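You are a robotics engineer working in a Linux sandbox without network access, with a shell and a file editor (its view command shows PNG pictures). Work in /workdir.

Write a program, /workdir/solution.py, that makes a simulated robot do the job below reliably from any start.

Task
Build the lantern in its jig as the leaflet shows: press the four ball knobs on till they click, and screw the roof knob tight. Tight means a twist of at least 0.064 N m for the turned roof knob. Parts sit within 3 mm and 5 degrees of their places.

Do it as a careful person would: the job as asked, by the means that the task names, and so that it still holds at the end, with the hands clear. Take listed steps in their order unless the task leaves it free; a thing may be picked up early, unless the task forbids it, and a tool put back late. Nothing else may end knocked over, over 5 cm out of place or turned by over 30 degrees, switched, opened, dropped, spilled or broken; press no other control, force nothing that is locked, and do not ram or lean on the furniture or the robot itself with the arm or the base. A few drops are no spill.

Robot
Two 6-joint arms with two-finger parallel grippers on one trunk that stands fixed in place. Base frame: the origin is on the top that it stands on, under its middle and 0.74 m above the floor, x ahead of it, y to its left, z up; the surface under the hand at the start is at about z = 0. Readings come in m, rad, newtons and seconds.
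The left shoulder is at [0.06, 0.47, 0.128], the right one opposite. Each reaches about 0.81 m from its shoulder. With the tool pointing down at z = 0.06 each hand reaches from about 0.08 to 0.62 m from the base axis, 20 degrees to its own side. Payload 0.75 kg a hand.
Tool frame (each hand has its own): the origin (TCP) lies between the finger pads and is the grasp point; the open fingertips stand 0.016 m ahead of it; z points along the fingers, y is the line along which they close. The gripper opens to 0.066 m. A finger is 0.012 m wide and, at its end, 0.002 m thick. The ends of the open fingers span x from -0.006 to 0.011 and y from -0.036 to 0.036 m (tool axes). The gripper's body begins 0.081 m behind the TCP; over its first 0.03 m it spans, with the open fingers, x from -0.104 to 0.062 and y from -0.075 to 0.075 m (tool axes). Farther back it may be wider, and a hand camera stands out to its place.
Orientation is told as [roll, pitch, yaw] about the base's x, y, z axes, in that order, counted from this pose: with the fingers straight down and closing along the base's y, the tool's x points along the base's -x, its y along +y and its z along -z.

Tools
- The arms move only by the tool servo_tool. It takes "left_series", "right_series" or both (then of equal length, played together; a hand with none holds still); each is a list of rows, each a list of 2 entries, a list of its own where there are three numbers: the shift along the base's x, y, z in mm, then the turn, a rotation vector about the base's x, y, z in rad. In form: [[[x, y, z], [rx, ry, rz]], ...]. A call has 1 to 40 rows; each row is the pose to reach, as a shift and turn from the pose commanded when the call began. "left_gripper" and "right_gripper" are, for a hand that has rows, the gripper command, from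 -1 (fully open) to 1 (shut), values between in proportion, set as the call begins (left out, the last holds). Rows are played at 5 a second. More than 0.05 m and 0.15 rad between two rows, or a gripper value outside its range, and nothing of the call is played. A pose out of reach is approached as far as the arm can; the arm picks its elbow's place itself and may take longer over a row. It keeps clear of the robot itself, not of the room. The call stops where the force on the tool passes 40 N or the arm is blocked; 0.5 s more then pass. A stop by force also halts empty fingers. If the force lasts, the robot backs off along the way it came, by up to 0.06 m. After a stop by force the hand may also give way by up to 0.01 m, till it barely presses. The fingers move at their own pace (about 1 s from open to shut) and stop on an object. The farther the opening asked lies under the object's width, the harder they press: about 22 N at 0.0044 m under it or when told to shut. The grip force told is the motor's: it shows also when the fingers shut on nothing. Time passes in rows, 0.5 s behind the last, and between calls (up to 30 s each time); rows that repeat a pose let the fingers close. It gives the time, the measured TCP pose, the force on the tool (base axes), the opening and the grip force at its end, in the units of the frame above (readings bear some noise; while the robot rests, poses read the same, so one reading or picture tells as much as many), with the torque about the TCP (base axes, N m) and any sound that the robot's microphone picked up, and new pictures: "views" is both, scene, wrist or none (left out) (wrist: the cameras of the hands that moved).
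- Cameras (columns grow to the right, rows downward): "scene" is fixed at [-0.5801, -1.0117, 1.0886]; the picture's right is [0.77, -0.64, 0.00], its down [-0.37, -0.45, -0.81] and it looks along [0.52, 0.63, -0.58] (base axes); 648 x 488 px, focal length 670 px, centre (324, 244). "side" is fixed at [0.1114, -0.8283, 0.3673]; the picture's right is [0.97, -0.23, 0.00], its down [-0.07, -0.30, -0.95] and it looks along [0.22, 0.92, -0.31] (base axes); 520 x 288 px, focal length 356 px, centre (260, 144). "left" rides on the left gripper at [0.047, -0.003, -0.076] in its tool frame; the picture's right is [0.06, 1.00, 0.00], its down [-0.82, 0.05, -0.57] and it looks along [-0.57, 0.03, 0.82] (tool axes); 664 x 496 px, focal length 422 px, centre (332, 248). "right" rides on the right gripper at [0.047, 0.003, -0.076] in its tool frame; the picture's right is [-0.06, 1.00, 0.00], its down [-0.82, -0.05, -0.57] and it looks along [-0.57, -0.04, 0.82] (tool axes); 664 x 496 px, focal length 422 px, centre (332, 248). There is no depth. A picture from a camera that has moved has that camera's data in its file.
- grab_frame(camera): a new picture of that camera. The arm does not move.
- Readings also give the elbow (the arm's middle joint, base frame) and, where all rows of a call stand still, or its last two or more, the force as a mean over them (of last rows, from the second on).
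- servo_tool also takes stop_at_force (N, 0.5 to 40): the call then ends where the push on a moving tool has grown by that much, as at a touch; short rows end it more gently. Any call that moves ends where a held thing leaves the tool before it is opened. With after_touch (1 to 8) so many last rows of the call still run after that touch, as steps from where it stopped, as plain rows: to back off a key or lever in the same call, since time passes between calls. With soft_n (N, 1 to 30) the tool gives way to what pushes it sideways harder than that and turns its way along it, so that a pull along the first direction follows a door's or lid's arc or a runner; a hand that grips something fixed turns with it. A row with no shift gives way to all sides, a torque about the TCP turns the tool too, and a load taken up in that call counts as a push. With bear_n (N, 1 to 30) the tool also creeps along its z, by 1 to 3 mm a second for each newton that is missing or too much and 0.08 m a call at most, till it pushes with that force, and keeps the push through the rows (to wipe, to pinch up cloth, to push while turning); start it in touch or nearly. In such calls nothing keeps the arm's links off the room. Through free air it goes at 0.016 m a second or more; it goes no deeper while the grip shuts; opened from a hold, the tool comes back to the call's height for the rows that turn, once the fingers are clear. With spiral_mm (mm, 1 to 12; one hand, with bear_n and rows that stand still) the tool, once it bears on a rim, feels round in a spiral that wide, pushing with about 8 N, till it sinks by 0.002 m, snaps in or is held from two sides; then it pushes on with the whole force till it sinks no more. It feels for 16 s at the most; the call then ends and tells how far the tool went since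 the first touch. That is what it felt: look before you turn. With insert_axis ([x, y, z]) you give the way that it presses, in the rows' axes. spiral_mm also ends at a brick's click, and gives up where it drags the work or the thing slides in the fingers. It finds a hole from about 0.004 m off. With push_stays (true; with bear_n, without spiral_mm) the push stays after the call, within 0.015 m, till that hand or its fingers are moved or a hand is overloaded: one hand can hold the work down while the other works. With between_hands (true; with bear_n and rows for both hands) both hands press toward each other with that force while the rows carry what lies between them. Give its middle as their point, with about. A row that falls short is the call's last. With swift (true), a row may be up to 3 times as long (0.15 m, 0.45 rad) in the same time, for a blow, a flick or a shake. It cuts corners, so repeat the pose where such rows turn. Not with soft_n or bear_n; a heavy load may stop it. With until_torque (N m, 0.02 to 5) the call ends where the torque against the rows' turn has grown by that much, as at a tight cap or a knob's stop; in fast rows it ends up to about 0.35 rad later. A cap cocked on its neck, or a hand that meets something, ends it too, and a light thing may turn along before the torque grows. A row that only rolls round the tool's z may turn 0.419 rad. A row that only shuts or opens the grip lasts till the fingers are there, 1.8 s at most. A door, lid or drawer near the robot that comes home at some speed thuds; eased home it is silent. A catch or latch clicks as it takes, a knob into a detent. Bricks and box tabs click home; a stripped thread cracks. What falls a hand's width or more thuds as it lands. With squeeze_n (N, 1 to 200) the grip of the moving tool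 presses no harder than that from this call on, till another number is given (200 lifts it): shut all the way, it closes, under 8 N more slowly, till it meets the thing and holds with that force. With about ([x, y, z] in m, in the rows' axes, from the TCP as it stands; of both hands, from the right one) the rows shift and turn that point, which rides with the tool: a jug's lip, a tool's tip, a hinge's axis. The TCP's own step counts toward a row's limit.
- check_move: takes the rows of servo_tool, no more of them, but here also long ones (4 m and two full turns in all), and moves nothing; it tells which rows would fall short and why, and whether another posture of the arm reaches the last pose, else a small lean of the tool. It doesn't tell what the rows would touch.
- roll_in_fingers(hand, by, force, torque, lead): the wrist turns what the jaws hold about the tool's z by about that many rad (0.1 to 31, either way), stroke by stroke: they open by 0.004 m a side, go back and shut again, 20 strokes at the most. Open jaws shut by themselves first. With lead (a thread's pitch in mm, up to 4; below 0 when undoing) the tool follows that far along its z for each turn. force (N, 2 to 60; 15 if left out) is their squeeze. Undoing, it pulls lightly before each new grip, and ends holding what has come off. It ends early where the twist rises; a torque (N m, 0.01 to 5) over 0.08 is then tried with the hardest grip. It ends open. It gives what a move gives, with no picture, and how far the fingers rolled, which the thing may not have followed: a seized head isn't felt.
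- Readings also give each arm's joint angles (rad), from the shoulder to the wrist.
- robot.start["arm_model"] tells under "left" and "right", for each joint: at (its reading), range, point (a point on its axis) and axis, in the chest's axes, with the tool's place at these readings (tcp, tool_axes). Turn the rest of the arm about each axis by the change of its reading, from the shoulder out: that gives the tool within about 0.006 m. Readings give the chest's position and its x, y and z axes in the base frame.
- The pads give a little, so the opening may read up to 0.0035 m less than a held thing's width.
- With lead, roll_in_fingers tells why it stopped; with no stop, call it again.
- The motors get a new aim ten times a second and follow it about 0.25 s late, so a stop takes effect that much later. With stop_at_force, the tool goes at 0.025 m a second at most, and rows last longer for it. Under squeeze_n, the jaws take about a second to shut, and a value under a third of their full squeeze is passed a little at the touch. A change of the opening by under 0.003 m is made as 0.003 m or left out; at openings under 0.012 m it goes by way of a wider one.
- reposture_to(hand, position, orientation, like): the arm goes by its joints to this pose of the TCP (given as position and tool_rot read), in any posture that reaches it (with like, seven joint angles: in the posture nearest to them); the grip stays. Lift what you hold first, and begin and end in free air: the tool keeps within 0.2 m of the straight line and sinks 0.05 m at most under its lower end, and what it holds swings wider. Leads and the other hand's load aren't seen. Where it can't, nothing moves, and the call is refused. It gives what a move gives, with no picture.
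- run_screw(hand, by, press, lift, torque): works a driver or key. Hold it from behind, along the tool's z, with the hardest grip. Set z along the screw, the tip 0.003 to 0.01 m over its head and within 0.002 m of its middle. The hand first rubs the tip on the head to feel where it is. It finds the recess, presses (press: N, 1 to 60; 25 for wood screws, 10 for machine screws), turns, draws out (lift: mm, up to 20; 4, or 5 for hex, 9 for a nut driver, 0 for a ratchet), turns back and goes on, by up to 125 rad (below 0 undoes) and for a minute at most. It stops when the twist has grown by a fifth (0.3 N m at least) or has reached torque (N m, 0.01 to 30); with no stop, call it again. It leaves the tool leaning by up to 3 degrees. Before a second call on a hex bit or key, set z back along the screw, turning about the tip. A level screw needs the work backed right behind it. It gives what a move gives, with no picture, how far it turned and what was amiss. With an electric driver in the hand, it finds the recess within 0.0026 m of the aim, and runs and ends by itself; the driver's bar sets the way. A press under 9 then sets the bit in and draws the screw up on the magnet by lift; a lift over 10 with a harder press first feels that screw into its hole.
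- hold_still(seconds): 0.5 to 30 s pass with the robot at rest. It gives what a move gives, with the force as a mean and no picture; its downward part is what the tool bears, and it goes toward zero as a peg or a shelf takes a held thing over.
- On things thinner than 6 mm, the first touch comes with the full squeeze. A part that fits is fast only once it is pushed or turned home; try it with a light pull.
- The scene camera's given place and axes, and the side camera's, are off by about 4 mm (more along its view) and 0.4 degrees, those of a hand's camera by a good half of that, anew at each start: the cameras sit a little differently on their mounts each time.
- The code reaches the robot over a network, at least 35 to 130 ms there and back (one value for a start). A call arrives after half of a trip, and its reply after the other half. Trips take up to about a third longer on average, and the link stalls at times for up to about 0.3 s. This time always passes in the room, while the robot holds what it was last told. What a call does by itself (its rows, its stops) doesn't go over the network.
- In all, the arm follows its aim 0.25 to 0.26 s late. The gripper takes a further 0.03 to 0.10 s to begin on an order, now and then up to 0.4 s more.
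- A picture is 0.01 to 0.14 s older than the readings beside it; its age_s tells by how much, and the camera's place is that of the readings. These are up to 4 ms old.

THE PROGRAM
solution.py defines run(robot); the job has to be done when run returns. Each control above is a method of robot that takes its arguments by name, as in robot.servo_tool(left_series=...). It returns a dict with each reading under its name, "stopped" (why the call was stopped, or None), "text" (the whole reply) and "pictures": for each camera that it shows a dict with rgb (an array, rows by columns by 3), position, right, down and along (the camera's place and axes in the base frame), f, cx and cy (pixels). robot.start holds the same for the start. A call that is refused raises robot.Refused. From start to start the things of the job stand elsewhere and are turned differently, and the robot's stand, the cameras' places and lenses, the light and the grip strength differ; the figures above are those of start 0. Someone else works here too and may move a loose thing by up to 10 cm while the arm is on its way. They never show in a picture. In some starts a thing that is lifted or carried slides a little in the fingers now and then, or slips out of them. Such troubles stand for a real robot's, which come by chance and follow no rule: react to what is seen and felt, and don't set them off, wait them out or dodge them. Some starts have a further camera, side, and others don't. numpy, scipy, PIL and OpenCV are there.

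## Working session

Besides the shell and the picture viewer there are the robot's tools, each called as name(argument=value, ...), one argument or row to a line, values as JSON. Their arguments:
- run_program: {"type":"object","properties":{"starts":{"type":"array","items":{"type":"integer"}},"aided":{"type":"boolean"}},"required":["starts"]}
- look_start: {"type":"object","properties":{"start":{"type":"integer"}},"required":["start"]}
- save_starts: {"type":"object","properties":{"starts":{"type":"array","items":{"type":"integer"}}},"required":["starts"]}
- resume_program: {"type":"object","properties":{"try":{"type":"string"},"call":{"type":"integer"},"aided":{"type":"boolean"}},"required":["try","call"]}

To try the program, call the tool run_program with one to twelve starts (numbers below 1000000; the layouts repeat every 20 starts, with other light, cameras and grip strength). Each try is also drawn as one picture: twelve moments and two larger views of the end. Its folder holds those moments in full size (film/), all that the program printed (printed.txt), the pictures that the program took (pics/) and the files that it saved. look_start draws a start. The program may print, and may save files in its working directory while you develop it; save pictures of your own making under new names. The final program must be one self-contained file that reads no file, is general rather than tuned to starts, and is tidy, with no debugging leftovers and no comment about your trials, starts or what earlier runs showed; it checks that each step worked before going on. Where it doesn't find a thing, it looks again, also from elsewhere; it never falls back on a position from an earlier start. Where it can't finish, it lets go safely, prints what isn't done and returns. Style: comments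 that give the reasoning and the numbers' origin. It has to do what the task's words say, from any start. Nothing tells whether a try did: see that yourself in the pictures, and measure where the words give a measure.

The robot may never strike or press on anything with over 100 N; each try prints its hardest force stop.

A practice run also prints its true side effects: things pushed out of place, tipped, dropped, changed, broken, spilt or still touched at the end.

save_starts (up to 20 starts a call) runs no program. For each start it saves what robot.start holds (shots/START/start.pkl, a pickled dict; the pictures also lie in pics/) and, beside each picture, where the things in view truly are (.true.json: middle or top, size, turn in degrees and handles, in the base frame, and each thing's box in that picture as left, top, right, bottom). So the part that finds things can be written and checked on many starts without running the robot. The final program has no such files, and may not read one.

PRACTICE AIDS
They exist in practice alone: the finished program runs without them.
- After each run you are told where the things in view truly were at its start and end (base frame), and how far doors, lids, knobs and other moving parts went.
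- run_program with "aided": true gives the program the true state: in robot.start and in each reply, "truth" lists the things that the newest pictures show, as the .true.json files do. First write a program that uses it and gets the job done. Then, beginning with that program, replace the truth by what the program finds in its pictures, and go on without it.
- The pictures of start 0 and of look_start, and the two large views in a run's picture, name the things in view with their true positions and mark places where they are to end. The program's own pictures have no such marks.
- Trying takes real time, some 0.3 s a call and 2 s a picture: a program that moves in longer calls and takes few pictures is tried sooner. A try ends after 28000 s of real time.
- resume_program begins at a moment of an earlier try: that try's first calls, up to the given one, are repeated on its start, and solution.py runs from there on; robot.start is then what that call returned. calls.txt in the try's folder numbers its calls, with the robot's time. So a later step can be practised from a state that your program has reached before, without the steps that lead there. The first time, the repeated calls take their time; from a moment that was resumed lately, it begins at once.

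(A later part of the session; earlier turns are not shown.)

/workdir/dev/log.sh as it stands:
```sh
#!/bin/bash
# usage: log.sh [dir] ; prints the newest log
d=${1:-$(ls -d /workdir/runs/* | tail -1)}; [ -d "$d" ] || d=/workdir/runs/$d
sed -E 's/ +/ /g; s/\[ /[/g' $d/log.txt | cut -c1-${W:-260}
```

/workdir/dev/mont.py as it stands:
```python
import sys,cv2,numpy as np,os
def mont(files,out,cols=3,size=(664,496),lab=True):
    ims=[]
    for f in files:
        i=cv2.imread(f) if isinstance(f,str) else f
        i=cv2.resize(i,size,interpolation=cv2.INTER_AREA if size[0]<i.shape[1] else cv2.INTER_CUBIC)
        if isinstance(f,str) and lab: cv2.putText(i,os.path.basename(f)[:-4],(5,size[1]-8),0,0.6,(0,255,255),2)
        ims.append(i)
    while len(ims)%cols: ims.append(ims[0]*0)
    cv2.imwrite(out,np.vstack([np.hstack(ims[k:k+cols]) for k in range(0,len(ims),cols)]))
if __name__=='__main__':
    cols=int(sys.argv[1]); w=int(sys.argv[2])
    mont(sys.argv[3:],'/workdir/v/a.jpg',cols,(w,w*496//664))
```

run_program(
  starts=[40,44,46,60,61,62,63,64,65,66,68,72],
  aided=true,
)

```text
start 40: the program ran to its end; ended at 1796 s after 861 calls; force stops 0; side effects: none; picture: runs/018_start40/film.png
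truly, at the start (base frame, m): corner post middle [0.247, 0.165, 0.083], turned -90.0 degrees; cross panel middle [0.247, 0.285, 0.064], turned -90.0 degrees; corner post middle [0.309, 0.165, 0.083], turned -90.0 degrees; cross panel middle [0.309, 0.285, 0.064], turned -90.0 degrees; corner post middle [0.371, 0.165, 0.083], turned -90.0 degrees; cross panel middle [0.371, 0.285, 0.064], turned -90.0 degrees; corner post middle [0.433, 0.165, 0.083], turned -90.0 degrees; cross panel middle [0.433, 0.285, 0.064], turned -90.0 degrees; pillar candle middle [0.486, 0.073, 0.033], turned -160.0 degrees; square top frame middle [0.3, -0.19, 0.017], turned -90.0 degrees; tin roof middle [0.496, -0.2, 0.035], turned 89.0 degrees; ball knob middle [0.409, -0.301, 0.01], turned -145.0 degrees; ball knob middle [0.365, -0.325, 0.01], turned 97.0 degrees; ball knob middle [0.503, -0.108, 0.01], turned -66.0 degrees; ball knob middle [0.276, -0.361, 0.01], turned -119.0 degrees; turned roof knob middle [0.496, 0.222, 0.022], turned 144.0 degrees
truly, at the end (base frame, m): corner post middle [0.376, -0.046, 0.089], turned -90.0 degrees; cross panel middle [0.264, 0.011, 0.085], turned -90.0 degrees; corner post middle [0.264, 0.066, 0.089], turned -90.0 degrees; cross panel middle [0.32, 0.066, 0.085], turned 0.0 degrees; corner post middle [0.376, 0.066, 0.089], turned -90.0 degrees; cross panel middle [0.376, 0.011, 0.085], turned -90.0 degrees; corner post middle [0.264, -0.046, 0.089], turned -89.0 degrees; cross panel middle [0.319, -0.046, 0.085], turned 0.0 degrees; pillar candle middle [0.32, 0.01, 0.052], turned -180.0 degrees; square top frame middle [0.32, 0.01, 0.151], turned -180.0 degrees; tin roof middle [0.32, 0.011, 0.183], turned 90.0 degrees; ball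 knob middle [0.376, 0.066, 0.166], turned -15.0 degrees; ball knob middle [0.264, 0.066, 0.166], turned -130.0 degrees; ball knob middle [0.264, -0.046, 0.166], turned -45.0 degrees; ball knob middle [0.376, -0.046, 0.166], turned 156.0 degrees; turned roof knob middle [0.32, 0.011, 0.23], turned -175.0 degrees

start 44: the program ran to its end; ended at 1924 s after 971 calls; force stops 0; side effects: none; picture: runs/018_start44/film.png
truly, at the start (base frame, m): corner post middle [0.247, 0.115, 0.083], turned -90.0 degrees; cross panel middle [0.247, 0.235, 0.064], turned -90.0 degrees; corner post middle [0.309, 0.115, 0.083], turned -90.0 degrees; cross panel middle [0.309, 0.235, 0.064], turned -90.0 degrees; corner post middle [0.371, 0.115, 0.083], turned -90.0 degrees; cross panel middle [0.371, 0.235, 0.064], turned -90.0 degrees; corner post middle [0.433, 0.115, 0.083], turned -90.0 degrees; cross panel middle [0.433, 0.235, 0.064], turned -90.0 degrees; pillar candle middle [0.384, 0.358, 0.033], turned -44.0 degrees; square top frame middle [0.3, -0.24, 0.017], turned -90.0 degrees; tin roof middle [0.473, -0.263, 0.035], turned 136.0 degrees; ball knob middle [0.19, -0.467, 0.01], turned 8.0 degrees; ball knob middle [0.18, -0.277, 0.01], turned -139.0 degrees; ball knob middle [0.456, -0.391, 0.01], turned -132.0 degrees; ball knob middle [0.243, -0.37, 0.01], turned -96.0 degrees; turned roof knob middle [0.473, -0.1, 0.022], turned -67.0 degrees
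truly, at the end (base frame, m): corner post middle [0.375, -0.096, 0.089], turned -91.0 degrees; cross panel middle [0.32, -0.096, 0.085], turned 180.0 degrees; corner post middle [0.263, -0.095, 0.089], turned 179.0 degrees; cross panel middle [0.264, -0.039, 0.085], turned -91.0 degrees; corner post middle [0.377, 0.016, 0.089], turned -91.0 degrees; cross panel middle [0.321, 0.017, 0.085], turned -1.0 degrees; corner post middle [0.265, 0.017, 0.089], turned -92.0 degrees; cross panel middle [0.376, -0.04, 0.085], turned -90.0 degrees; pillar candle middle [0.32, -0.039, 0.052], turned 16.0 degrees; square top frame middle [0.32, -0.039, 0.151], turned 179.0 degrees; tin roof middle [0.32, -0.039, 0.183], turned -90.0 degrees; ball knob middle [0.377, 0.016, 0.166], turned -115.0 degrees; ball knob middle [0.375, -0.096, 0.166], turned 22.0 degrees; ball knob middle [0.263, -0.095, 0.166], turned 168.0 degrees; ball knob middle [0.265, 0.017, 0.166], turned 113.0 degrees; turned roof knob middle [0.32, -0.039, 0.23], turned -109.0 degrees

start 46: the program ran to its end; ended at 1572 s after 725 calls; force stops 0; side effects: none; picture: runs/018_start46/film.png
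truly, at the start (base frame, m): corner post middle [0.197, 0.265, 0.083], turned -90.0 degrees; cross panel middle [0.197, 0.385, 0.064], turned -90.0 degrees; corner post middle [0.259, 0.265, 0.083], turned -90.0 degrees; cross panel middle [0.259, 0.385, 0.064], turned -90.0 degrees; corner post middle [0.321, 0.265, 0.083], turned -90.0 degrees; cross panel middle [0.321, 0.385, 0.064], turned -90.0 degrees; corner post middle [0.383, 0.265, 0.083], turned -90.0 degrees; cross panel middle [0.383, 0.385, 0.064], turned -90.0 degrees; pillar candle middle [0.077, 0.15, 0.033], turned 135.0 degrees; square top frame middle [0.25, -0.09, 0.017], turned -90.0 degrees; tin roof middle [0.445, -0.095, 0.035], turned -94.0 degrees; ball knob middle [0.307, -0.284, 0.01], turned 69.0 degrees; ball knob middle [0.113, -0.153, 0.01], turned 133.0 degrees; ball knob middle [0.504, 0.054, 0.01], turned -3.0 degrees; ball knob middle [0.297, -0.222, 0.01], turned 35.0 degrees; turned roof knob middle [0.425, 0.121, 0.022], turned -42.0 degrees
truly, at the end (base frame, m): corner post middle [0.326, 0.166, 0.089], turned -180.0 degrees; cross panel middle [0.27, 0.166, 0.085], turned 180.0 degrees; corner post middle [0.214, 0.166, 0.089], turned -90.0 degrees; cross panel middle [0.214, 0.11, 0.085], turned -90.0 degrees; corner post middle [0.214, 0.054, 0.089], turned -90.0 degrees; cross panel middle [0.326, 0.11, 0.085], turned -90.0 degrees; corner post middle [0.326, 0.054, 0.089], turned -90.0 degrees; cross panel middle [0.27, 0.054, 0.085], turned 0.0 degrees; pillar candle middle [0.27, 0.11, 0.052], turned 38.0 degrees; square top frame middle [0.27, 0.11, 0.151], turned -90.0 degrees; tin roof middle [0.27, 0.11, 0.183], turned -1.0 degrees; ball knob middle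 [0.214, 0.054, 0.166], turned -65.0 degrees; ball knob middle [0.326, 0.166, 0.166], turned 134.0 degrees; ball knob middle [0.214, 0.166, 0.166], turned -57.0 degrees; ball knob middle [0.326, 0.054, 0.166], turned 134.0 degrees; turned roof knob middle [0.27, 0.11, 0.23], turned -13.0 degrees

start 60: the program ran to its end; ended at 1698 s after 808 calls; force stops 0; side effects: none; picture: runs/018_start60/film.png
truly, at the start (base frame, m): corner post middle [0.247, 0.165, 0.083], turned -90.0 degrees; cross panel middle [0.247, 0.285, 0.064], turned -90.0 degrees; corner post middle [0.309, 0.165, 0.083], turned -90.0 degrees; cross panel middle [0.309, 0.285, 0.064], turned -90.0 degrees; corner post middle [0.371, 0.165, 0.083], turned -90.0 degrees; cross panel middle [0.371, 0.285, 0.064], turned -90.0 degrees; corner post middle [0.433, 0.165, 0.083], turned -90.0 degrees; cross panel middle [0.433, 0.285, 0.064], turned -90.0 degrees; pillar candle middle [0.486, 0.073, 0.033], turned -160.0 degrees; square top frame middle [0.3, -0.19, 0.017], turned -90.0 degrees; tin roof middle [0.496, -0.2, 0.035], turned 89.0 degrees; ball knob middle [0.409, -0.301, 0.01], turned -145.0 degrees; ball knob middle [0.365, -0.325, 0.01], turned 97.0 degrees; ball knob middle [0.503, -0.108, 0.01], turned -66.0 degrees; ball knob middle [0.276, -0.361, 0.01], turned -119.0 degrees; turned roof knob middle [0.496, 0.222, 0.022], turned 144.0 degrees
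truly, at the end (base frame, m): corner post middle [0.376, -0.045, 0.089], turned -180.0 degrees; cross panel middle [0.264, 0.01, 0.085], turned -90.0 degrees; corner post middle [0.264, 0.067, 0.089], turned -90.0 degrees; cross panel middle [0.32, 0.067, 0.085], turned 0.0 degrees; corner post middle [0.376, 0.067, 0.089], turned -90.0 degrees; cross panel middle [0.32, -0.045, 0.085], turned 0.0 degrees; corner post middle [0.264, -0.045, 0.089], turned -90.0 degrees; cross panel middle [0.376, 0.01, 0.085], turned -90.0 degrees; pillar candle middle [0.32, 0.01, 0.052], turned 140.0 degrees; square top frame middle [0.32, 0.011, 0.151], turned 180.0 degrees; tin roof middle [0.32, 0.01, 0.183], turned 90.0 degrees; ball knob middle [0.376, 0.067, 0.166], turned -35.0 degrees; ball knob middle [0.264, 0.067, 0.166], turned -125.0 degrees; ball knob middle [0.264, -0.045, 0.166], turned -46.0 degrees; ball knob middle [0.376, -0.045, 0.166], turned 159.0 degrees; turned roof knob middle [0.32, 0.01, 0.23], turned -176.0 degrees

start 61: the program ran to its end; ended at 812 s after 414 calls; force stops 0; side effects: none; picture: runs/018_start61/film.png
truly, at the start (base frame, m): corner post middle [0.247, 0.165, 0.083], turned -90.0 degrees; cross panel middle [0.247, 0.285, 0.064], turned -90.0 degrees; corner post middle [0.309, 0.165, 0.083], turned -90.0 degrees; cross panel middle [0.309, 0.285, 0.064], turned -90.0 degrees; corner post middle [0.371, 0.165, 0.083], turned -90.0 degrees; cross panel middle [0.371, 0.285, 0.064], turned -90.0 degrees; corner post middle [0.433, 0.165, 0.083], turned -90.0 degrees; cross panel middle [0.433, 0.285, 0.064], turned -90.0 degrees; pillar candle middle [0.449, -0.138, 0.033], turned 87.0 degrees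; square top frame middle [0.3, -0.19, 0.017], turned -90.0 degrees; tin roof middle [0.576, -0.295, 0.035], turned 27.0 degrees; ball knob middle [0.178, -0.058, 0.01], turned 52.0 degrees; ball knob middle [0.443, -0.054, 0.01], turned -5.0 degrees; ball knob middle [0.422, -0.25, 0.01], turned -19.0 degrees; ball knob middle [0.161, -0.22, 0.01], turned 74.0 degrees; turned roof knob middle [0.122, 0.013, 0.022], turned -73.0 degrees
truly, at the end (base frame, m): corner post middle [0.376, -0.046, 0.089], turned -179.0 degrees; cross panel middle [0.264, 0.01, 0.085], turned -89.0 degrees; corner post middle [0.263, 0.065, 0.089], turned -89.0 degrees; cross panel middle [0.319, 0.066, 0.085], turned 1.0 degrees; corner post middle [0.376, 0.066, 0.089], turned -90.0 degrees; cross panel middle [0.321, -0.047, 0.085], turned 1.0 degrees; corner post middle [0.264, -0.047, 0.089], turned -90.0 degrees; cross panel middle [0.376, 0.01, 0.085], turned -90.0 degrees; pillar candle middle [0.32, 0.009, 0.052], turned 167.0 degrees; square top frame middle [0.317, -0.257, 0.015], turned -95.0 degrees; tin roof middle [0.576, -0.295, 0.035], turned 27.0 degrees; ball knob middle [0.178, -0.058, 0.01], turned 52.0 degrees; ball knob middle [0.443, -0.054, 0.01], turned -5.0 degrees; ball knob middle [0.422, -0.25, 0.01], turned -19.0 degrees; ball knob middle [0.161, -0.22, 0.01], turned 74.0 degrees; turned roof knob middle [0.122, 0.013, 0.022], turned -73.0 degrees

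start 62: the program ran to its end; ended at 1662 s after 755 calls; force stops 0; side effects: none; picture: runs/018_start62/film.png
truly, at the start (base frame, m): corner post middle [0.247, 0.165, 0.083], turned -90.0 degrees; cross panel middle [0.247, 0.285, 0.064], turned -90.0 degrees; corner post middle [0.309, 0.165, 0.083], turned -90.0 degrees; cross panel middle [0.309, 0.285, 0.064], turned -90.0 degrees; corner post middle [0.371, 0.165, 0.083], turned -90.0 degrees; cross panel middle [0.371, 0.285, 0.064], turned -90.0 degrees; corner post middle [0.433, 0.165, 0.083], turned -90.0 degrees; cross panel middle [0.433, 0.285, 0.064], turned -90.0 degrees; pillar candle middle [0.502, -0.079, 0.033], turned -147.0 degrees; square top frame middle [0.3, -0.19, 0.017], turned -90.0 degrees; tin roof middle [0.481, -0.262, 0.035], turned 74.0 degrees; ball knob middle [0.337, -0.422, 0.01], turned -8.0 degrees; ball knob middle [0.211, 0.033, 0.01], turned 1.0 degrees; ball knob middle [0.175, -0.314, 0.01], turned 85.0 degrees; ball knob middle [0.096, -0.036, 0.01], turned -155.0 degrees; turned roof knob middle [0.517, 0.066, 0.022], turned 132.0 degrees
truly, at the end (base frame, m): corner post middle [0.375, -0.046, 0.089], turned -91.0 degrees; cross panel middle [0.263, 0.01, 0.085], turned -90.0 degrees; corner post middle [0.264, 0.067, 0.089], turned -90.0 degrees; cross panel middle [0.32, 0.067, 0.085], turned 0.0 degrees; corner post middle [0.376, 0.066, 0.089], turned -90.0 degrees; cross panel middle [0.375, 0.009, 0.085], turned -90.0 degrees; corner post middle [0.263, -0.045, 0.089], turned -90.0 degrees; cross panel middle [0.319, -0.046, 0.085], turned 0.0 degrees; pillar candle middle [0.32, 0.01, 0.052], turned -128.0 degrees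; square top frame middle [0.32, 0.01, 0.151], turned 180.0 degrees; tin roof middle [0.32, 0.01, 0.183], turned 90.0 degrees; ball knob middle [0.263, -0.045, 0.166], turned -109.0 degrees; ball knob middle [0.376, 0.066, 0.166], turned -98.0 degrees; ball knob middle [0.375, -0.046, 0.166], turned -77.0 degrees; ball knob middle [0.264, 0.067, 0.166], turned -93.0 degrees; turned roof knob middle [0.32, 0.01, 0.23], turned 149.0 degrees

start 63: the program ran to its end; ended at 1556 s after 722 calls; force stops 0; side effects: none; picture: runs/018_start63/film.png
truly, at the start (base frame, m): corner post middle [0.247, 0.215, 0.083], turned -90.0 degrees; cross panel middle [0.247, 0.335, 0.064], turned -90.0 degrees; corner post middle [0.309, 0.215, 0.083], turned -90.0 degrees; cross panel middle [0.309, 0.335, 0.064], turned -90.0 degrees; corner post middle [0.371, 0.215, 0.083], turned -90.0 degrees; cross panel middle [0.371, 0.335, 0.064], turned -90.0 degrees; corner post middle [0.433, 0.215, 0.083], turned -90.0 degrees; cross panel middle [0.433, 0.335, 0.064], turned -90.0 degrees; pillar candle middle [0.553, 0.396, 0.033], turned 173.0 degrees; square top frame middle [0.3, -0.14, 0.017], turned -90.0 degrees; tin roof middle [0.442, -0.202, 0.035], turned -176.0 degrees; ball knob middle [0.408, -0.285, 0.01], turned 109.0 degrees; ball knob middle [0.145, -0.016, 0.01], turned -25.0 degrees; ball knob middle [0.191, -0.176, 0.01], turned -7.0 degrees; ball knob middle [0.119, -0.18, 0.01], turned 116.0 degrees; turned roof knob middle [0.173, -0.082, 0.022], turned 149.0 degrees
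truly, at the end (base frame, m): corner post middle [0.376, 0.116, 0.089], turned -180.0 degrees; cross panel middle [0.263, 0.059, 0.085], turned 90.0 degrees; corner post middle [0.264, 0.116, 0.089], turned -90.0 degrees; cross panel middle [0.32, 0.116, 0.085], turned 0.0 degrees; corner post middle [0.264, 0.004, 0.089], turned -90.0 degrees; cross panel middle [0.376, 0.06, 0.085], turned -90.0 degrees; corner post middle [0.376, 0.004, 0.089], turned -90.0 degrees; cross panel middle [0.32, 0.004, 0.085], turned 0.0 degrees; pillar candle middle [0.32, 0.06, 0.052], turned 93.0 degrees; square top frame middle [0.32, 0.06, 0.151], turned -90.0 degrees; tin roof middle [0.32, 0.059, 0.183], turned -180.0 degrees; ball knob middle [0.376, 0.004, 0.166], turned 47.0 degrees; ball knob middle [0.264, 0.116, 0.166], turned 55.0 degrees; ball knob middle [0.264, 0.004, 0.166], turned -136.0 degrees; ball knob middle [0.376, 0.116, 0.166], turned 134.0 degrees; turned roof knob middle [0.32, 0.059, 0.23], turned 130.0 degrees

start 64: the program ran to its end; ended at 1698 s after 779 calls; force stops 0; side effects: none; picture: runs/018_start64/film.png
truly, at the start (base frame, m): corner post middle [0.247, 0.115, 0.083], turned -90.0 degrees; cross panel middle [0.247, 0.235, 0.064], turned -90.0 degrees; corner post middle [0.309, 0.115, 0.083], turned -90.0 degrees; cross panel middle [0.309, 0.235, 0.064], turned -90.0 degrees; corner post middle [0.371, 0.115, 0.083], turned -90.0 degrees; cross panel middle [0.371, 0.235, 0.064], turned -90.0 degrees; corner post middle [0.433, 0.115, 0.083], turned -90.0 degrees; cross panel middle [0.433, 0.235, 0.064], turned -90.0 degrees; pillar candle middle [0.384, 0.358, 0.033], turned -44.0 degrees;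 square top frame middle [0.3, -0.24, 0.017], turned -90.0 degrees; tin roof middle [0.473, -0.263, 0.035], turned 136.0 degrees; ball knob middle [0.19, -0.467, 0.01], turned 8.0 degrees; ball knob middle [0.18, -0.277, 0.01], turned -139.0 degrees; ball knob middle [0.456, -0.391, 0.01], turned -132.0 degrees; ball knob middle [0.243, -0.37, 0.01], turned -96.0 degrees; turned roof knob middle [0.473, -0.1, 0.022], turned -67.0 degrees
truly, at the end (base frame, m): corner post middle [0.376, -0.096, 0.089], turned -90.0 degrees; cross panel middle [0.321, -0.096, 0.085], turned 180.0 degrees; corner post middle [0.264, -0.096, 0.089], turned 180.0 degrees; cross panel middle [0.263, -0.04, 0.085], turned -90.0 degrees; corner post middle [0.376, 0.016, 0.089], turned -90.0 degrees; cross panel middle [0.32, 0.016, 0.085], turned 0.0 degrees; corner post middle [0.264, 0.016, 0.089], turned -90.0 degrees; cross panel middle [0.376, -0.04, 0.085], turned -90.0 degrees; pillar candle middle [0.319, -0.041, 0.052], turned -26.0 degrees; square top frame middle [0.32, -0.04, 0.151], turned -180.0 degrees; tin roof middle [0.321, -0.04, 0.183], turned -90.0 degrees; ball knob middle [0.376, 0.016, 0.166], turned -132.0 degrees; ball knob middle [0.376, -0.096, 0.166], turned 84.0 degrees; ball knob middle [0.264, -0.096, 0.166], turned 166.0 degrees; ball knob middle [0.264, 0.016, 0.166], turned 109.0 degrees; turned roof knob middle [0.321, -0.04, 0.23], turned -107.0 degrees

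start 65: the program ran to its end; ended at 1566 s after 715 calls; force stops 0; side effects: none; picture: runs/018_start65/film.png
truly, at the start (base frame, m): corner post middle [0.197, 0.115, 0.083], turned -90.0 degrees; cross panel middle [0.197, 0.235, 0.064], turned -90.0 degrees; corner post middle [0.259, 0.115, 0.083], turned -90.0 degrees; cross panel middle [0.259, 0.235, 0.064], turned -90.0 degrees; corner post middle [0.321, 0.115, 0.083], turned -90.0 degrees; cross panel middle [0.321, 0.235, 0.064], turned -90.0 degrees; corner post middle [0.383, 0.115, 0.083], turned -90.0 degrees; cross panel middle [0.383, 0.235, 0.064], turned -90.0 degrees; pillar candle middle [0.079, -0.056, 0.033], turned -3.0 degrees; square top frame middle [0.25, -0.24, 0.017], turned -90.0 degrees; tin roof middle [0.517, -0.341, 0.035], turned 72.0 degrees; ball knob middle [0.13, -0.122, 0.01], turned 39.0 degrees; ball knob middle [0.175, -0.367, 0.01], turned -31.0 degrees; ball knob middle [0.446, -0.241, 0.01], turned 123.0 degrees; ball knob middle [0.385, -0.202, 0.01], turned 72.0 degrees; turned roof knob middle [0.439, -0.087, 0.022], turned -15.0 degrees
truly, at the end (base frame, m): corner post middle [0.326, -0.096, 0.089], turned -90.0 degrees; cross panel middle [0.27, -0.096, 0.085], turned -180.0 degrees; corner post middle [0.214, -0.096, 0.089], turned -179.0 degrees; cross panel middle [0.213, -0.04, 0.085], turned -90.0 degrees; corner post middle [0.326, 0.017, 0.089], turned 180.0 degrees; cross panel middle [0.326, -0.039, 0.085], turned -89.0 degrees; corner post middle [0.214, 0.016, 0.089], turned -90.0 degrees; cross panel middle [0.27, 0.016, 0.085], turned 0.0 degrees; pillar candle middle [0.27, -0.04, 0.052], turned -164.0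 degrees; square top frame middle [0.27, -0.039, 0.151], turned -180.0 degrees; tin roof middle [0.269, -0.039, 0.183], turned 91.0 degrees; ball knob middle [0.214, -0.096, 0.166], turned 81.0 degrees; ball knob middle [0.326, 0.017, 0.166], turned -173.0 degrees; ball knob middle [0.214, 0.016, 0.166], turned -96.0 degrees; ball knob middle [0.326, -0.096, 0.166], turned 170.0 degrees; turned roof knob middle [0.269, -0.039, 0.23], turned -54.0 degrees

start 66: the program ran to its end; ended at 1563 s after 707 calls; force stops 0; side effects: none; picture: runs/018_start66/film.png
truly, at the start (base frame, m): corner post middle [0.197, 0.265, 0.083], turned -90.0 degrees; cross panel middle [0.197, 0.385, 0.064], turned -90.0 degrees; corner post middle [0.259, 0.265, 0.083], turned -90.0 degrees; cross panel middle [0.259, 0.385, 0.064], turned -90.0 degrees; corner post middle [0.321, 0.265, 0.083], turned -90.0 degrees; cross panel middle [0.321, 0.385, 0.064], turned -90.0 degrees; corner post middle [0.383, 0.265, 0.083], turned -90.0 degrees; cross panel middle [0.383, 0.385, 0.064], turned -90.0 degrees; pillar candle middle [0.077, 0.15, 0.033], turned 135.0 degrees; square top frame middle [0.25, -0.09, 0.017], turned -90.0 degrees; tin roof middle [0.445, -0.095, 0.035], turned -94.0 degrees; ball knob middle [0.307, -0.284, 0.01], turned 69.0 degrees; ball knob middle [0.113, -0.153, 0.01], turned 133.0 degrees; ball knob middle [0.504, 0.054, 0.01], turned -3.0 degrees; ball knob middle [0.297, -0.222, 0.01], turned 35.0 degrees; turned roof knob middle [0.425, 0.121, 0.022], turned -42.0 degrees
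truly, at the end (base frame, m): corner post middle [0.326, 0.167, 0.089], turned 180.0 degrees; cross panel middle [0.27, 0.167, 0.085], turned 180.0 degrees; corner post middle [0.214, 0.167, 0.089], turned -91.0 degrees; cross panel middle [0.213, 0.11, 0.085], turned -90.0 degrees; corner post middle [0.214, 0.055, 0.089], turned -90.0 degrees; cross panel middle [0.326, 0.11, 0.085], turned -90.0 degrees; corner post middle [0.325, 0.054, 0.089], turned -90.0 degrees; cross panel middle [0.27, 0.054, 0.085], turned 0.0 degrees; pillar candle middle [0.27, 0.11, 0.052], turned 31.0 degrees; square top frame middle [0.27, 0.111, 0.151], turned -90.0 degrees; tin roof middle [0.271, 0.11, 0.183], turned 0.0 degrees; ball knob middle [0.326, 0.054, 0.166], turned 168.0 degrees; ball knob middle [0.214, 0.167, 0.166], turned -84.0 degrees; ball knob middle [0.214, 0.055, 0.166], turned 176.0 degrees; turned roof knob middle [0.271, 0.11, 0.23], turned -11.0 degrees; turned pillar middle [0.335, -0.457, 0.082], turned -90.0 degrees

start 68: the program ran to its end; ended at 1540 s after 725 calls; force stops 0; side effects: none; picture: runs/018_start68/film.png
truly, at the start (base frame, m): corner post middle [0.247, 0.115, 0.083], turned -90.0 degrees; cross panel middle [0.247, 0.235, 0.064], turned -90.0 degrees; corner post middle [0.309, 0.115, 0.083], turned -90.0 degrees; cross panel middle [0.309, 0.235, 0.064], turned -90.0 degrees; corner post middle [0.371, 0.115, 0.083], turned -90.0 degrees; cross panel middle [0.371, 0.235, 0.064], turned -90.0 degrees; corner post middle [0.433, 0.115, 0.083], turned -90.0 degrees; cross panel middle [0.433, 0.235, 0.064], turned -90.0 degrees; pillar candle middle [0.486, 0.023, 0.033], turned 48.0 degrees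; square top frame middle [0.3, -0.24, 0.017], turned -90.0 degrees; tin roof middle [0.471, -0.204, 0.035], turned 96.0 degrees; ball knob middle [0.421, -0.289, 0.01], turned 178.0 degrees; ball knob middle [0.296, -0.414, 0.01], turned 156.0 degrees; ball knob middle [0.39, -0.381, 0.01], turned -166.0 degrees; ball knob middle [0.463, -0.331, 0.01], turned -56.0 degrees; turned roof knob middle [0.186, -0.163, 0.022], turned -35.0 degrees
truly, at the end (base frame, m): corner post middle [0.376, -0.096, 0.089], turned -90.0 degrees; cross panel middle [0.321, -0.097, 0.085], turned -180.0 degrees; corner post middle [0.264, -0.096, 0.089], turned -180.0 degrees; cross panel middle [0.264, -0.04, 0.085], turned -90.0 degrees; corner post middle [0.376, 0.016, 0.089], turned -90.0 degrees; cross panel middle [0.32, 0.016, 0.085], turned 0.0 degrees; corner post middle [0.264, 0.016, 0.089], turned 179.0 degrees; cross panel middle [0.376, -0.04, 0.085], turned -90.0 degrees; pillar candle middle [0.321, -0.039, 0.052], turned 9.0 degrees; square top frame middle [0.32, -0.04, 0.151], turned -180.0 degrees; tin roof middle [0.321, -0.039, 0.183], turned 90.0 degrees; ball knob middle [0.264, -0.096, 0.166], turned -43.0 degrees; ball knob middle [0.264, 0.016, 0.166], turned 33.0 degrees; ball knob middle [0.376, 0.016, 0.166], turned 134.0 degrees; ball knob middle [0.376, -0.096, 0.166], turned -114.0 degrees; turned roof knob middle [0.321, -0.039, 0.23], turned 66.0 degrees

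start 72: the program ran to its end; ended at 1663 s after 728 calls; force stops 0; side effects: none; picture: runs/018_start72/film.png
truly, at the start (base frame, m): corner post middle [0.197, 0.265, 0.083], turned -90.0 degrees; cross panel middle [0.197, 0.385, 0.064], turned -90.0 degrees; corner post middle [0.259, 0.265, 0.083], turned -90.0 degrees; cross panel middle [0.259, 0.385, 0.064], turned -90.0 degrees; corner post middle [0.321, 0.265, 0.083], turned -90.0 degrees; cross panel middle [0.321, 0.385, 0.064], turned -90.0 degrees; corner post middle [0.383, 0.265, 0.083], turned -90.0 degrees; cross panel middle [0.383, 0.385, 0.064], turned -90.0 degrees; pillar candle middle [0.374, 0.518, 0.033], turned 51.0 degrees; square top frame middle [0.25, -0.09, 0.017], turned -90.0 degrees; tin roof middle [0.385, -0.278, 0.035], turned -161.0 degrees; ball knob middle [0.201, -0.256, 0.01], turned -18.0 degrees; ball knob middle [0.113, -0.044, 0.01], turned -123.0 degrees; ball knob middle [0.136, 0.032, 0.01], turned -90.0 degrees; ball knob middle [0.454, -0.067, 0.01], turned -29.0 degrees; turned roof knob middle [0.46, 0.117, 0.022], turned -141.0 degrees
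truly, at the end (base frame, m): corner post middle [0.325, 0.167, 0.089], turned 180.0 degrees; cross panel middle [0.269, 0.167, 0.085], turned -180.0 degrees; corner post middle [0.213, 0.166, 0.089], turned -90.0 degrees; cross panel middle [0.213, 0.11, 0.085], turned -90.0 degrees; corner post middle [0.214, 0.055, 0.089], turned -89.0 degrees; cross panel middle [0.326, 0.111, 0.085], turned -90.0 degrees; corner post middle [0.326, 0.055, 0.089], turned -90.0 degrees; cross panel middle [0.269, 0.055, 0.085], turned 0.0 degrees; pillar candle middle [0.269, 0.111, 0.052], turned 171.0 degrees; square top frame middle [0.269, 0.111, 0.151], turned -90.0 degrees; tin roof middle [0.27, 0.11, 0.183], turned 0.0 degrees; ball knob middle [0.326, 0.055, 0.166], turned 84.0 degrees; ball knob middle [0.213, 0.166, 0.166], turned 90.0 degrees; ball knob middle [0.214, 0.054, 0.166], turned 57.0 degrees; turned roof knob middle [0.27, 0.11, 0.23], turned -137.0 degrees; turned pillar middle [0.335, -0.457, 0.082], turned -90.0 degrees
```

```bash
cd /workdir; grep -E "MISHAP|FAIL|SEARCH|NOT TIGHT|heard: (pop|crack|thud)" runs/018*/log.txt | cut -c10-200; for n in 40 46 44; do echo == $n; W=200 dev/log.sh 018_start$n | grep -E "STROKE|TWIST" | awk 'NR<=2 || !/\[\]$/' | cut -d' ' -f3-; done
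```

```text
start40/log.txt:428/867 TEXT ['heard: pop']
start40/log.txt:431/873 MISHAP the ball knob has not clicked
start40/log.txt:622/1224 MISHAP the ball knob has not clicked
start44/log.txt:589/1100 MISHAP the ball knob has not clicked
start44/log.txt:615/1149 MISHAP the ball knob has not clicked
start44/log.txt:644/1194 MISHAP the ball knob has not clicked
start44/log.txt:709/1315 MISHAP the ball knob has not clicked
start46/log.txt:449/922 MISHAP the ball knob has not clicked
start60/log.txt:20/47 SEARCH candle
start60/log.txt:450/888 MISHAP the ball knob has not clicked
start61/log.txt:403/785 MISHAP the right arm stopped: stopped in row 7 (right hand): the held thing left the tool; the commanded pose is now the measured one
start61/log.txt:407/795 SEARCH frame
start61/log.txt:414/812 FAIL 11 Trouble('a frame is nowhere to be seen') ['build_next:419', 'set_in:255', 'recover:287', 'search:137']
start63/log.txt:481/970 MISHAP the ball knob has not clicked
start63/log.txt:538/1082 MISHAP the left arm stopped: stopped in row 4 (left hand): the held thing left the tool; the commanded pose is now the measured one
start64/log.txt:492/1033 MISHAP the ball knob has not clicked
start65/log.txt:529/1099 MISHAP the ball knob has not clicked
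start72/log.txt:523/1117 MISHAP the left arm stopped: stopped in row 8 (left hand): the held thing left the tool; the commanded pose is now the measured one
== 40
left lean 35 reach 75
h 6.13 to -20 w 50.2 twist -0.088 [-0.12, -0.17, 0.01] [-1.0 1.1 0.4 0.1 -0.0 0.0] []
h 0.49 to -64 w 27.6 twist 0.033 [0.06, 0.18, -0.09] [-0.0 -0.2 0.0 -0.1 0.3 0.4] [180.0, 90.0, -157.0]
h 0.06 to -20 w 27.1 twist 0.128 [-0.23, -0.24, 0.26] [0.5 1.5 -0.7 0.1 0.6 0.6] [179.0, 87.0, -178.0]
h 0.02 to -20 w 27.1 twist 0.118 [-0.15, -0.26, 0.27] [-0.0 1.6 -0.8 0.2 0.5 0.5] [178.0, 87.0, -178.0]
[0.1 -0.3 -1.4] [-0.4 0.6] [180.0, 89.0, -177.0]
[0.1 0.5 1.8] [-0.2 0.7] [-179.0, 92.0, -174.0]
[-0.0 0.3 0.3] [-0.4 0.7] [-180.0, 90.0, -175.0]
== 46
left lean 10 reach 135
h 5.77 to -20 w 49.7 twist 0.005 [0.25, 0.08, 0.0] [-0.5 -0.0 -1.6 -0.1 0.2 -0.3] []
h 0.11 to -20 w 27.3 twist 0.132 [0.23, 0.0, 0.14] [-0.9 1.4 -0.8 0.1 0.1 0.4] [-92.0, -3.0, -16.0]
h 0.10 to -20 w 27.3 twist 0.089 [-0.32, -0.01, 0.08] [0.1 0.2 -1.4 0.2 0.2 0.4] [-92.0, -3.0, -16.0]
[-0.1 -0.6 -1.7] [0.1 0.2] [-91.0, -2.0, -15.0]
[0.1 0.2 1.6] [0.1 0.4] [-90.0, 1.0, -11.0]
[0.2 0.7 2.1] [0.1 0.3] [-89.0, 2.0, -11.0]
[-0.0 0.1 -0.5] [0.3 0.7] [-90.0, -1.0, -13.0]
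== 44
right lean 25 reach 84
h 6.02 to -20 w 49.9 twist -0.020 [0.18, 0.0, 0.04] [2.5 -0.3 -0.2 -0.1 -0.2 -0.2] []
h 0.35 to -7 w 27.6 twist 0.075 [0.02, -0.03, 0.07] [0.3 0.1 -0.8 0.1 -0.1 0.2] [178.0, -93.0, -97.0]
h 0.09 to -20 w 27.3 twist 0.126 [0.29, -0.13, 0.19] [0.9 0.0 0.9 -0.3 -0.4 0.6] [178.0, -93.0, -112.0]
h 0.09 to -20 w 27.3 twist 0.145 [-0.11, 0.16, 0.15] [-0.9 -0.3 -0.8 -0.4 -0.1 0.7] [178.0, -94.0, -112.0]
[-1.3 -1.1 -2.1] [-0.0 0.6] [179.0, -92.0, -110.0]
[-0.7 0.0 1.0] [0.4 0.6] [-180.0, -89.0, -107.0]
[-0.6 0.6 1.8] [0.2 0.2] [-179.0, -88.0, -106.0]
[-1.0 -0.6 -0.2] [0.0 0.6] [179.0, -90.0, -109.0]
```

```bash
cd /workdir; for d in runs/018_*; do echo -n "${d: -2} "; grep -E "STROKES|to -20 w" $d/log.txt | sed -E 's/.*STROKES (.*)/\1/; s/.*h (\S+) to -20 w \S+ twist (\S+) \[\S+ \S+ (\S+)\] \[.*\] \[(.*)\]/| \1 \2 \3 (\4)/' | sed 's/\.0,//g; s/\.0)/)/' | tr '\n' ' '; echo; done; W=150 dev/log.sh 018_start44 | awk '/FETCH ball/{p=1} /FETCH roof/{p=0} p' | grep -E "FETCH|tips|pressed|heard|PLACED" | head -n 40;  W=150 dev/log.sh 018_start63 | grep -B7 -A6 STOPPED | grep -v TEXT
```

```text
40 left lean 35 reach 75 | 6.13 -0.088 0.01 () | 0.06 0.128 0.26 (179 87 -178) | 0.02 0.118 0.27 (178 87 -178) 
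44 right lean 25 reach 84 | 6.02 -0.020 0.04 () | 0.09 0.126 0.19 (178 -93 -112) | 0.09 0.145 0.15 (178 -94 -112) 
46 left lean 10 reach 135 | 5.77 0.005 0.0 () | 0.11 0.132 0.14 (-92 -3 -16) | 0.10 0.089 0.08 (-92 -3 -16) 
60 left lean 35 reach 75 | 6.21 -0.080 -0.09 () | 0.05 0.125 0.04 (179 89 -178) | -0.08 0.094 0.16 (178 87 -179) 
61 
62 left lean 35 reach 72 | 6.05 -0.042 0.07 () | -0.03 0.140 0.18 (178 87 146) | -0.05 0.071 0.18 (178 87 145) 
63 left lean 5 reach 135 | 6.08 -0.030 -0.06 () | 0.20 0.162 0.19 (-92 177 127) | 0.04 0.131 0.17 (-92 177 127) 
64 right lean 25 reach 84 | 6.10 0.001 -0.01 () | -0.03 0.153 0.14 (179 -92 -110) | -0.09 0.063 0.13 (179 -92 -110) | -0.02 0.077 0.16 (179 -93 -110) | -0.07 0.082 0.06 (178 -93 -110) 
65 right lean 5 reach 135 | 6.02 0.022 0.02 () | 0.11 0.151 0.16 (179 88 -48) | -0.09 0.141 0.13 (179 87 -58) 
66 left lean 10 reach 135 | 6.05 0.018 0.04 () | 0.19 0.032 0.04 (-90 -2 38) | 0.06 0.096 0.12 (-91 -2 -1) | -0.04 0.175 0.18 (-92 -3 -14) 
68 right lean 15 reach 87 | 6.08 -0.024 0.03 () | 0.04 0.022 0.02 (180 89 118) | -0.02 0.045 0.11 (179 88 82) | -0.13 0.160 0.15 (179 87 63) 
72 left lean 10 reach 135 | 6.06 0.023 0.01 () | 0.26 0.001 0.01 (-90 -1 -92) | 0.21 0.055 0.05 (-90 -2 -127) | 0.11 0.188 0.2 (-92 -3 -140) | 0.06 0.158 0.14 (-91 -3 -140) 
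503/933 FETCH ball knob right lean -30 cost 1.4 [0.0 0.0 8.5] [191.8 -469.4] [377.9 12.3]
538/1002 tips 20.5 [0.6 0.4 1.7 0.5 -0.6 0.2]
539/1004 pressed 7 w 20.5 [-1.2 -1.4 1.4 -0.1 -0.1 0.3]
540/1006 pressed 13 w 20.5 [-3.0 -3.6 1.0 -1.0 0.4 0.6]
541/1007 TEXT ['heard: snap']
541/1007 pressed 17 w 20.5 [-1.2 -2.2 -1.2 -1.0 1.0 0.4]
545/1015 PLACED ball knob [-0.2 -0.2 0.3 0.1 0.1 -0.0]
545/1015 FETCH ball knob right lean -25 cost 0.9 [0.0 0.0 8.5] [245.2 -372.5] [265.7 11.9]
585/1094 tips 0.0 [-3.3 1.7 6.2 0.2 -0.1 0.5]
589/1100 PLACED ball knob [0.2 -0.7 1.5 0.1 -0.0 -0.8]
589/1100 FETCH ball knob left lean 20 cost 0.7 [0.0 0.0 8.5] [267.0 13.9] [266.8 14.7]
608/1137 tips 20.8 [-0.1 0.4 1.1 -0.0 -0.2 0.0]
609/1138 pressed 7 w 20.8 [-1.0 2.2 1.1 0.4 0.2 -0.0]
610/1140 pressed 13 w 20.8 [-1.0 2.8 1.0 0.9 0.4 0.1]
611/1142 pressed 17 w 21.1 [-1.1 3.7 -7.0 2.1 0.8 0.1]
615/1149 PLACED ball knob [-0.1 0.7 1.4 -0.1 -0.1 -0.1]
615/1149 FETCH ball knob left lean 20 cost 0.7 [0.0 0.0 8.5] [266.1 14.8] [266.2 14.1]
637/1181 tips 20.8 [-0.2 0.4 -0.5 0.1 0.0 -0.2]
638/1183 pressed 7 w 20.8 [-0.8 1.7 -0.8 0.3 0.3 0.2]
639/1184 pressed 13 w 20.8 [-1.1 3.8 -1.1 1.1 0.4 -0.0]
640/1186 pressed 17 w 20.8 [-1.2 2.9 -8.6 2.0 0.9 0.1]
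644/1194 PLACED ball knob [0.3 -0.1 1.5 0.0 0.0 -0.0]
644/1194 FETCH ball knob left lean 20 cost 0.6 [0.0 0.0 8.5] [266.3 14.1] [266.0 14.2]
663/1222 tips 20.5 [-0.4 0.8 1.3 0.5 0.3 -0.1]
664/1224 pressed 7 w 20.5 [-0.4 1.3 0.4 0.6 0.3 -0.1]
665/1225 pressed 13 w 20.5 [-0.8 2.2 0.3 0.9 0.4 0.1]
666/1227 TEXT ['heard: snap']
666/1227 pressed 17 w 20.5 [-0.4 2.5 -0.7 1.2 0.5 0.2]
670/1234 PLACED ball knob [0.1 0.3 0.5 -0.0 0.0 -0.1]
670/1234 FETCH ball knob right lean -20 cost 0.8 [0.0 0.0 8.5] [181.7 -279.2] [376.2 -100.0]
702/1303 tips 20.8 [0.1 0.6 1.0 0.3 -0.3 -0.1]
703/1305 pressed 7 w 20.8 [-1.7 -1.2 0.7 -0.2 0.3 -0.1]
704/1307 pressed 13 w 20.8 [-2.2 -3.8 0.2 -0.8 0.5 -0.2]
705/1308 pressed 17 w 20.8 [-1.7 -1.6 -8.2 -1.6 1.5 -0.3]
709/1315 PLACED ball knob [-0.1 0.2 1.3 0.0 -0.0 -0.0]
709/1315 FETCH ball knob right lean 20 cost 0.7 [0.0 0.0 8.5] [376.3 -99.7] [376.4 -99.9]
725/1344 tips 20.5 [0.8 0.1 1.9 -0.5 0.1 0.1]
726/1346 pressed 7 w 20.5 [0.5 0.6 1.5 -0.1 -0.1 0.0]
727/1348 pressed 13 w 20.5 [-1.1 -0.8 1.2 -0.0 0.2 -0.1]
728/1350 TEXT ['heard: snap']
531/1072 peck 10.0 [1.0 -0.8 -8.8] [0.1 31.0 -1.2 0.8 -1.8 0.1]
532/1072 measure ball knob [83 83 83] [19, 25] marks [78, 84] by [-0.1 0.1 0.1 0.0 -0.0 0.0] hand [0.1 -0.0 -0.0 -0.0 -0.0 0.0]
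532/1072 gaps [0.3 -0.1 -8.6]
533/1074 stage [0.1 -1.1 1.3 -0.3 -0.1 -0.1]
534/1076 lowered [-0.2 0.2 1.2 -0.3 -0.1 0.2]
536/1078 settle 0 [-0.5 0.6 0.4 0.2 0.1 -0.1]
537/1080 tips 19.2 [0.3 -1.5 2.1 -0.3 -0.0 0.1]
538/1082 STOPPED stopped in row 4 (left hand): the held thing left the tool; the commanded pose is now the measured one
538/1082 MISHAP the left arm stopped: stopped in row 4 (left hand): the held thing left the tool; the commanded pose is now the measured one
544/1097 locate ball knob [96] [36] marks [86] by [-0.2 0.1 0.4 -0.0 -0.0 0.0]
544/1097 FETCH ball knob left lean 10 cost 0.5 [0.0 0.0 8.5] [257.2 119.1] [257.3 119.0]
546/1101 locate ball knob [98] [36] marks [84] by [-0.2 0.1 -0.0 -0.0 -0.0 0.0]
547/1103 settle 0 [0.9 0.4 0.4 -0.0 -0.1 0.2]
```

```bash
cd /workdir; W=170 dev/log.sh 018_start61 | grep -A14 "FETCH frame" | grep -v TEXT | head -24;  W=150 dev/log.sh 018_start72 | grep -B3 STOPPED | head -4; ls runs/018_start61/o | tail -4; python3 dev/mont.py 2 560 $(ls runs/018_start61/o/* | tail -4)
```

```text
390/754 FETCH frame right lean -25 cost 0.6 [0.0 -57.5 6.8] [300.5 -189.0] [319.9 11.0]
395/768 locate frame [89] [80] marks [0] by [0.1 -0.1 0.2 -0.2 -0.1 -0.0]
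396/770 settle 0 [0.5 -0.7 -0.4 0.0 -0.0 -0.0]
398/773 locate frame [86] [68] marks [0] by [0.1 0.0 0.0 -0.0 0.0 -0.0]
398/773 settle 0 [0.8 -0.0 -0.2 0.1 0.1 0.1]
399/775 gripped 34.5 [-0.7 0.1 0.5 -0.1 -0.1 -0.0]
403/785 STOPPED stopped in row 7 (right hand): the held thing left the tool; the commanded pose is now the measured one
403/785 MISHAP the right arm stopped: stopped in row 7 (right hand): the held thing left the tool; the commanded pose is now the measured one
407/795 SEARCH frame
409/799 locate frame [18 17 26] [237] marks [81] by [0.0 0.0 0.0 0.0 0.0 0.0]
412/808 locate frame [10 12 26] [261] marks [82] by [0.0 0.0 0.0 0.0 0.0 0.0]
414/812 locate frame [16 17 22] [266] marks [78] by [0.0 0.0 0.0 0.0 0.0 0.0]
414/812 FAIL 11 Trouble('a frame is nowhere to be seen') ['build_next:419', 'set_in:255', 'recover:287', 'search:137']
521/1113 pressed 13 w 19.2 [-0.1 0.9 2.4 -0.0 -0.1 0.1]
522/1114 TEXT ['heard: snap']
522/1114 pressed 17 w 17.4 [-0.6 0.0 2.5 -0.0 -0.1 0.2]
523/1117 STOPPED stopped in row 8 (left hand): the held thing left the tool; the commanded pose is now the measured one
0398_r_locate.jpg
0409_r_locate.jpg
0412_l_locate.jpg
0414_r_locate.jpg
```

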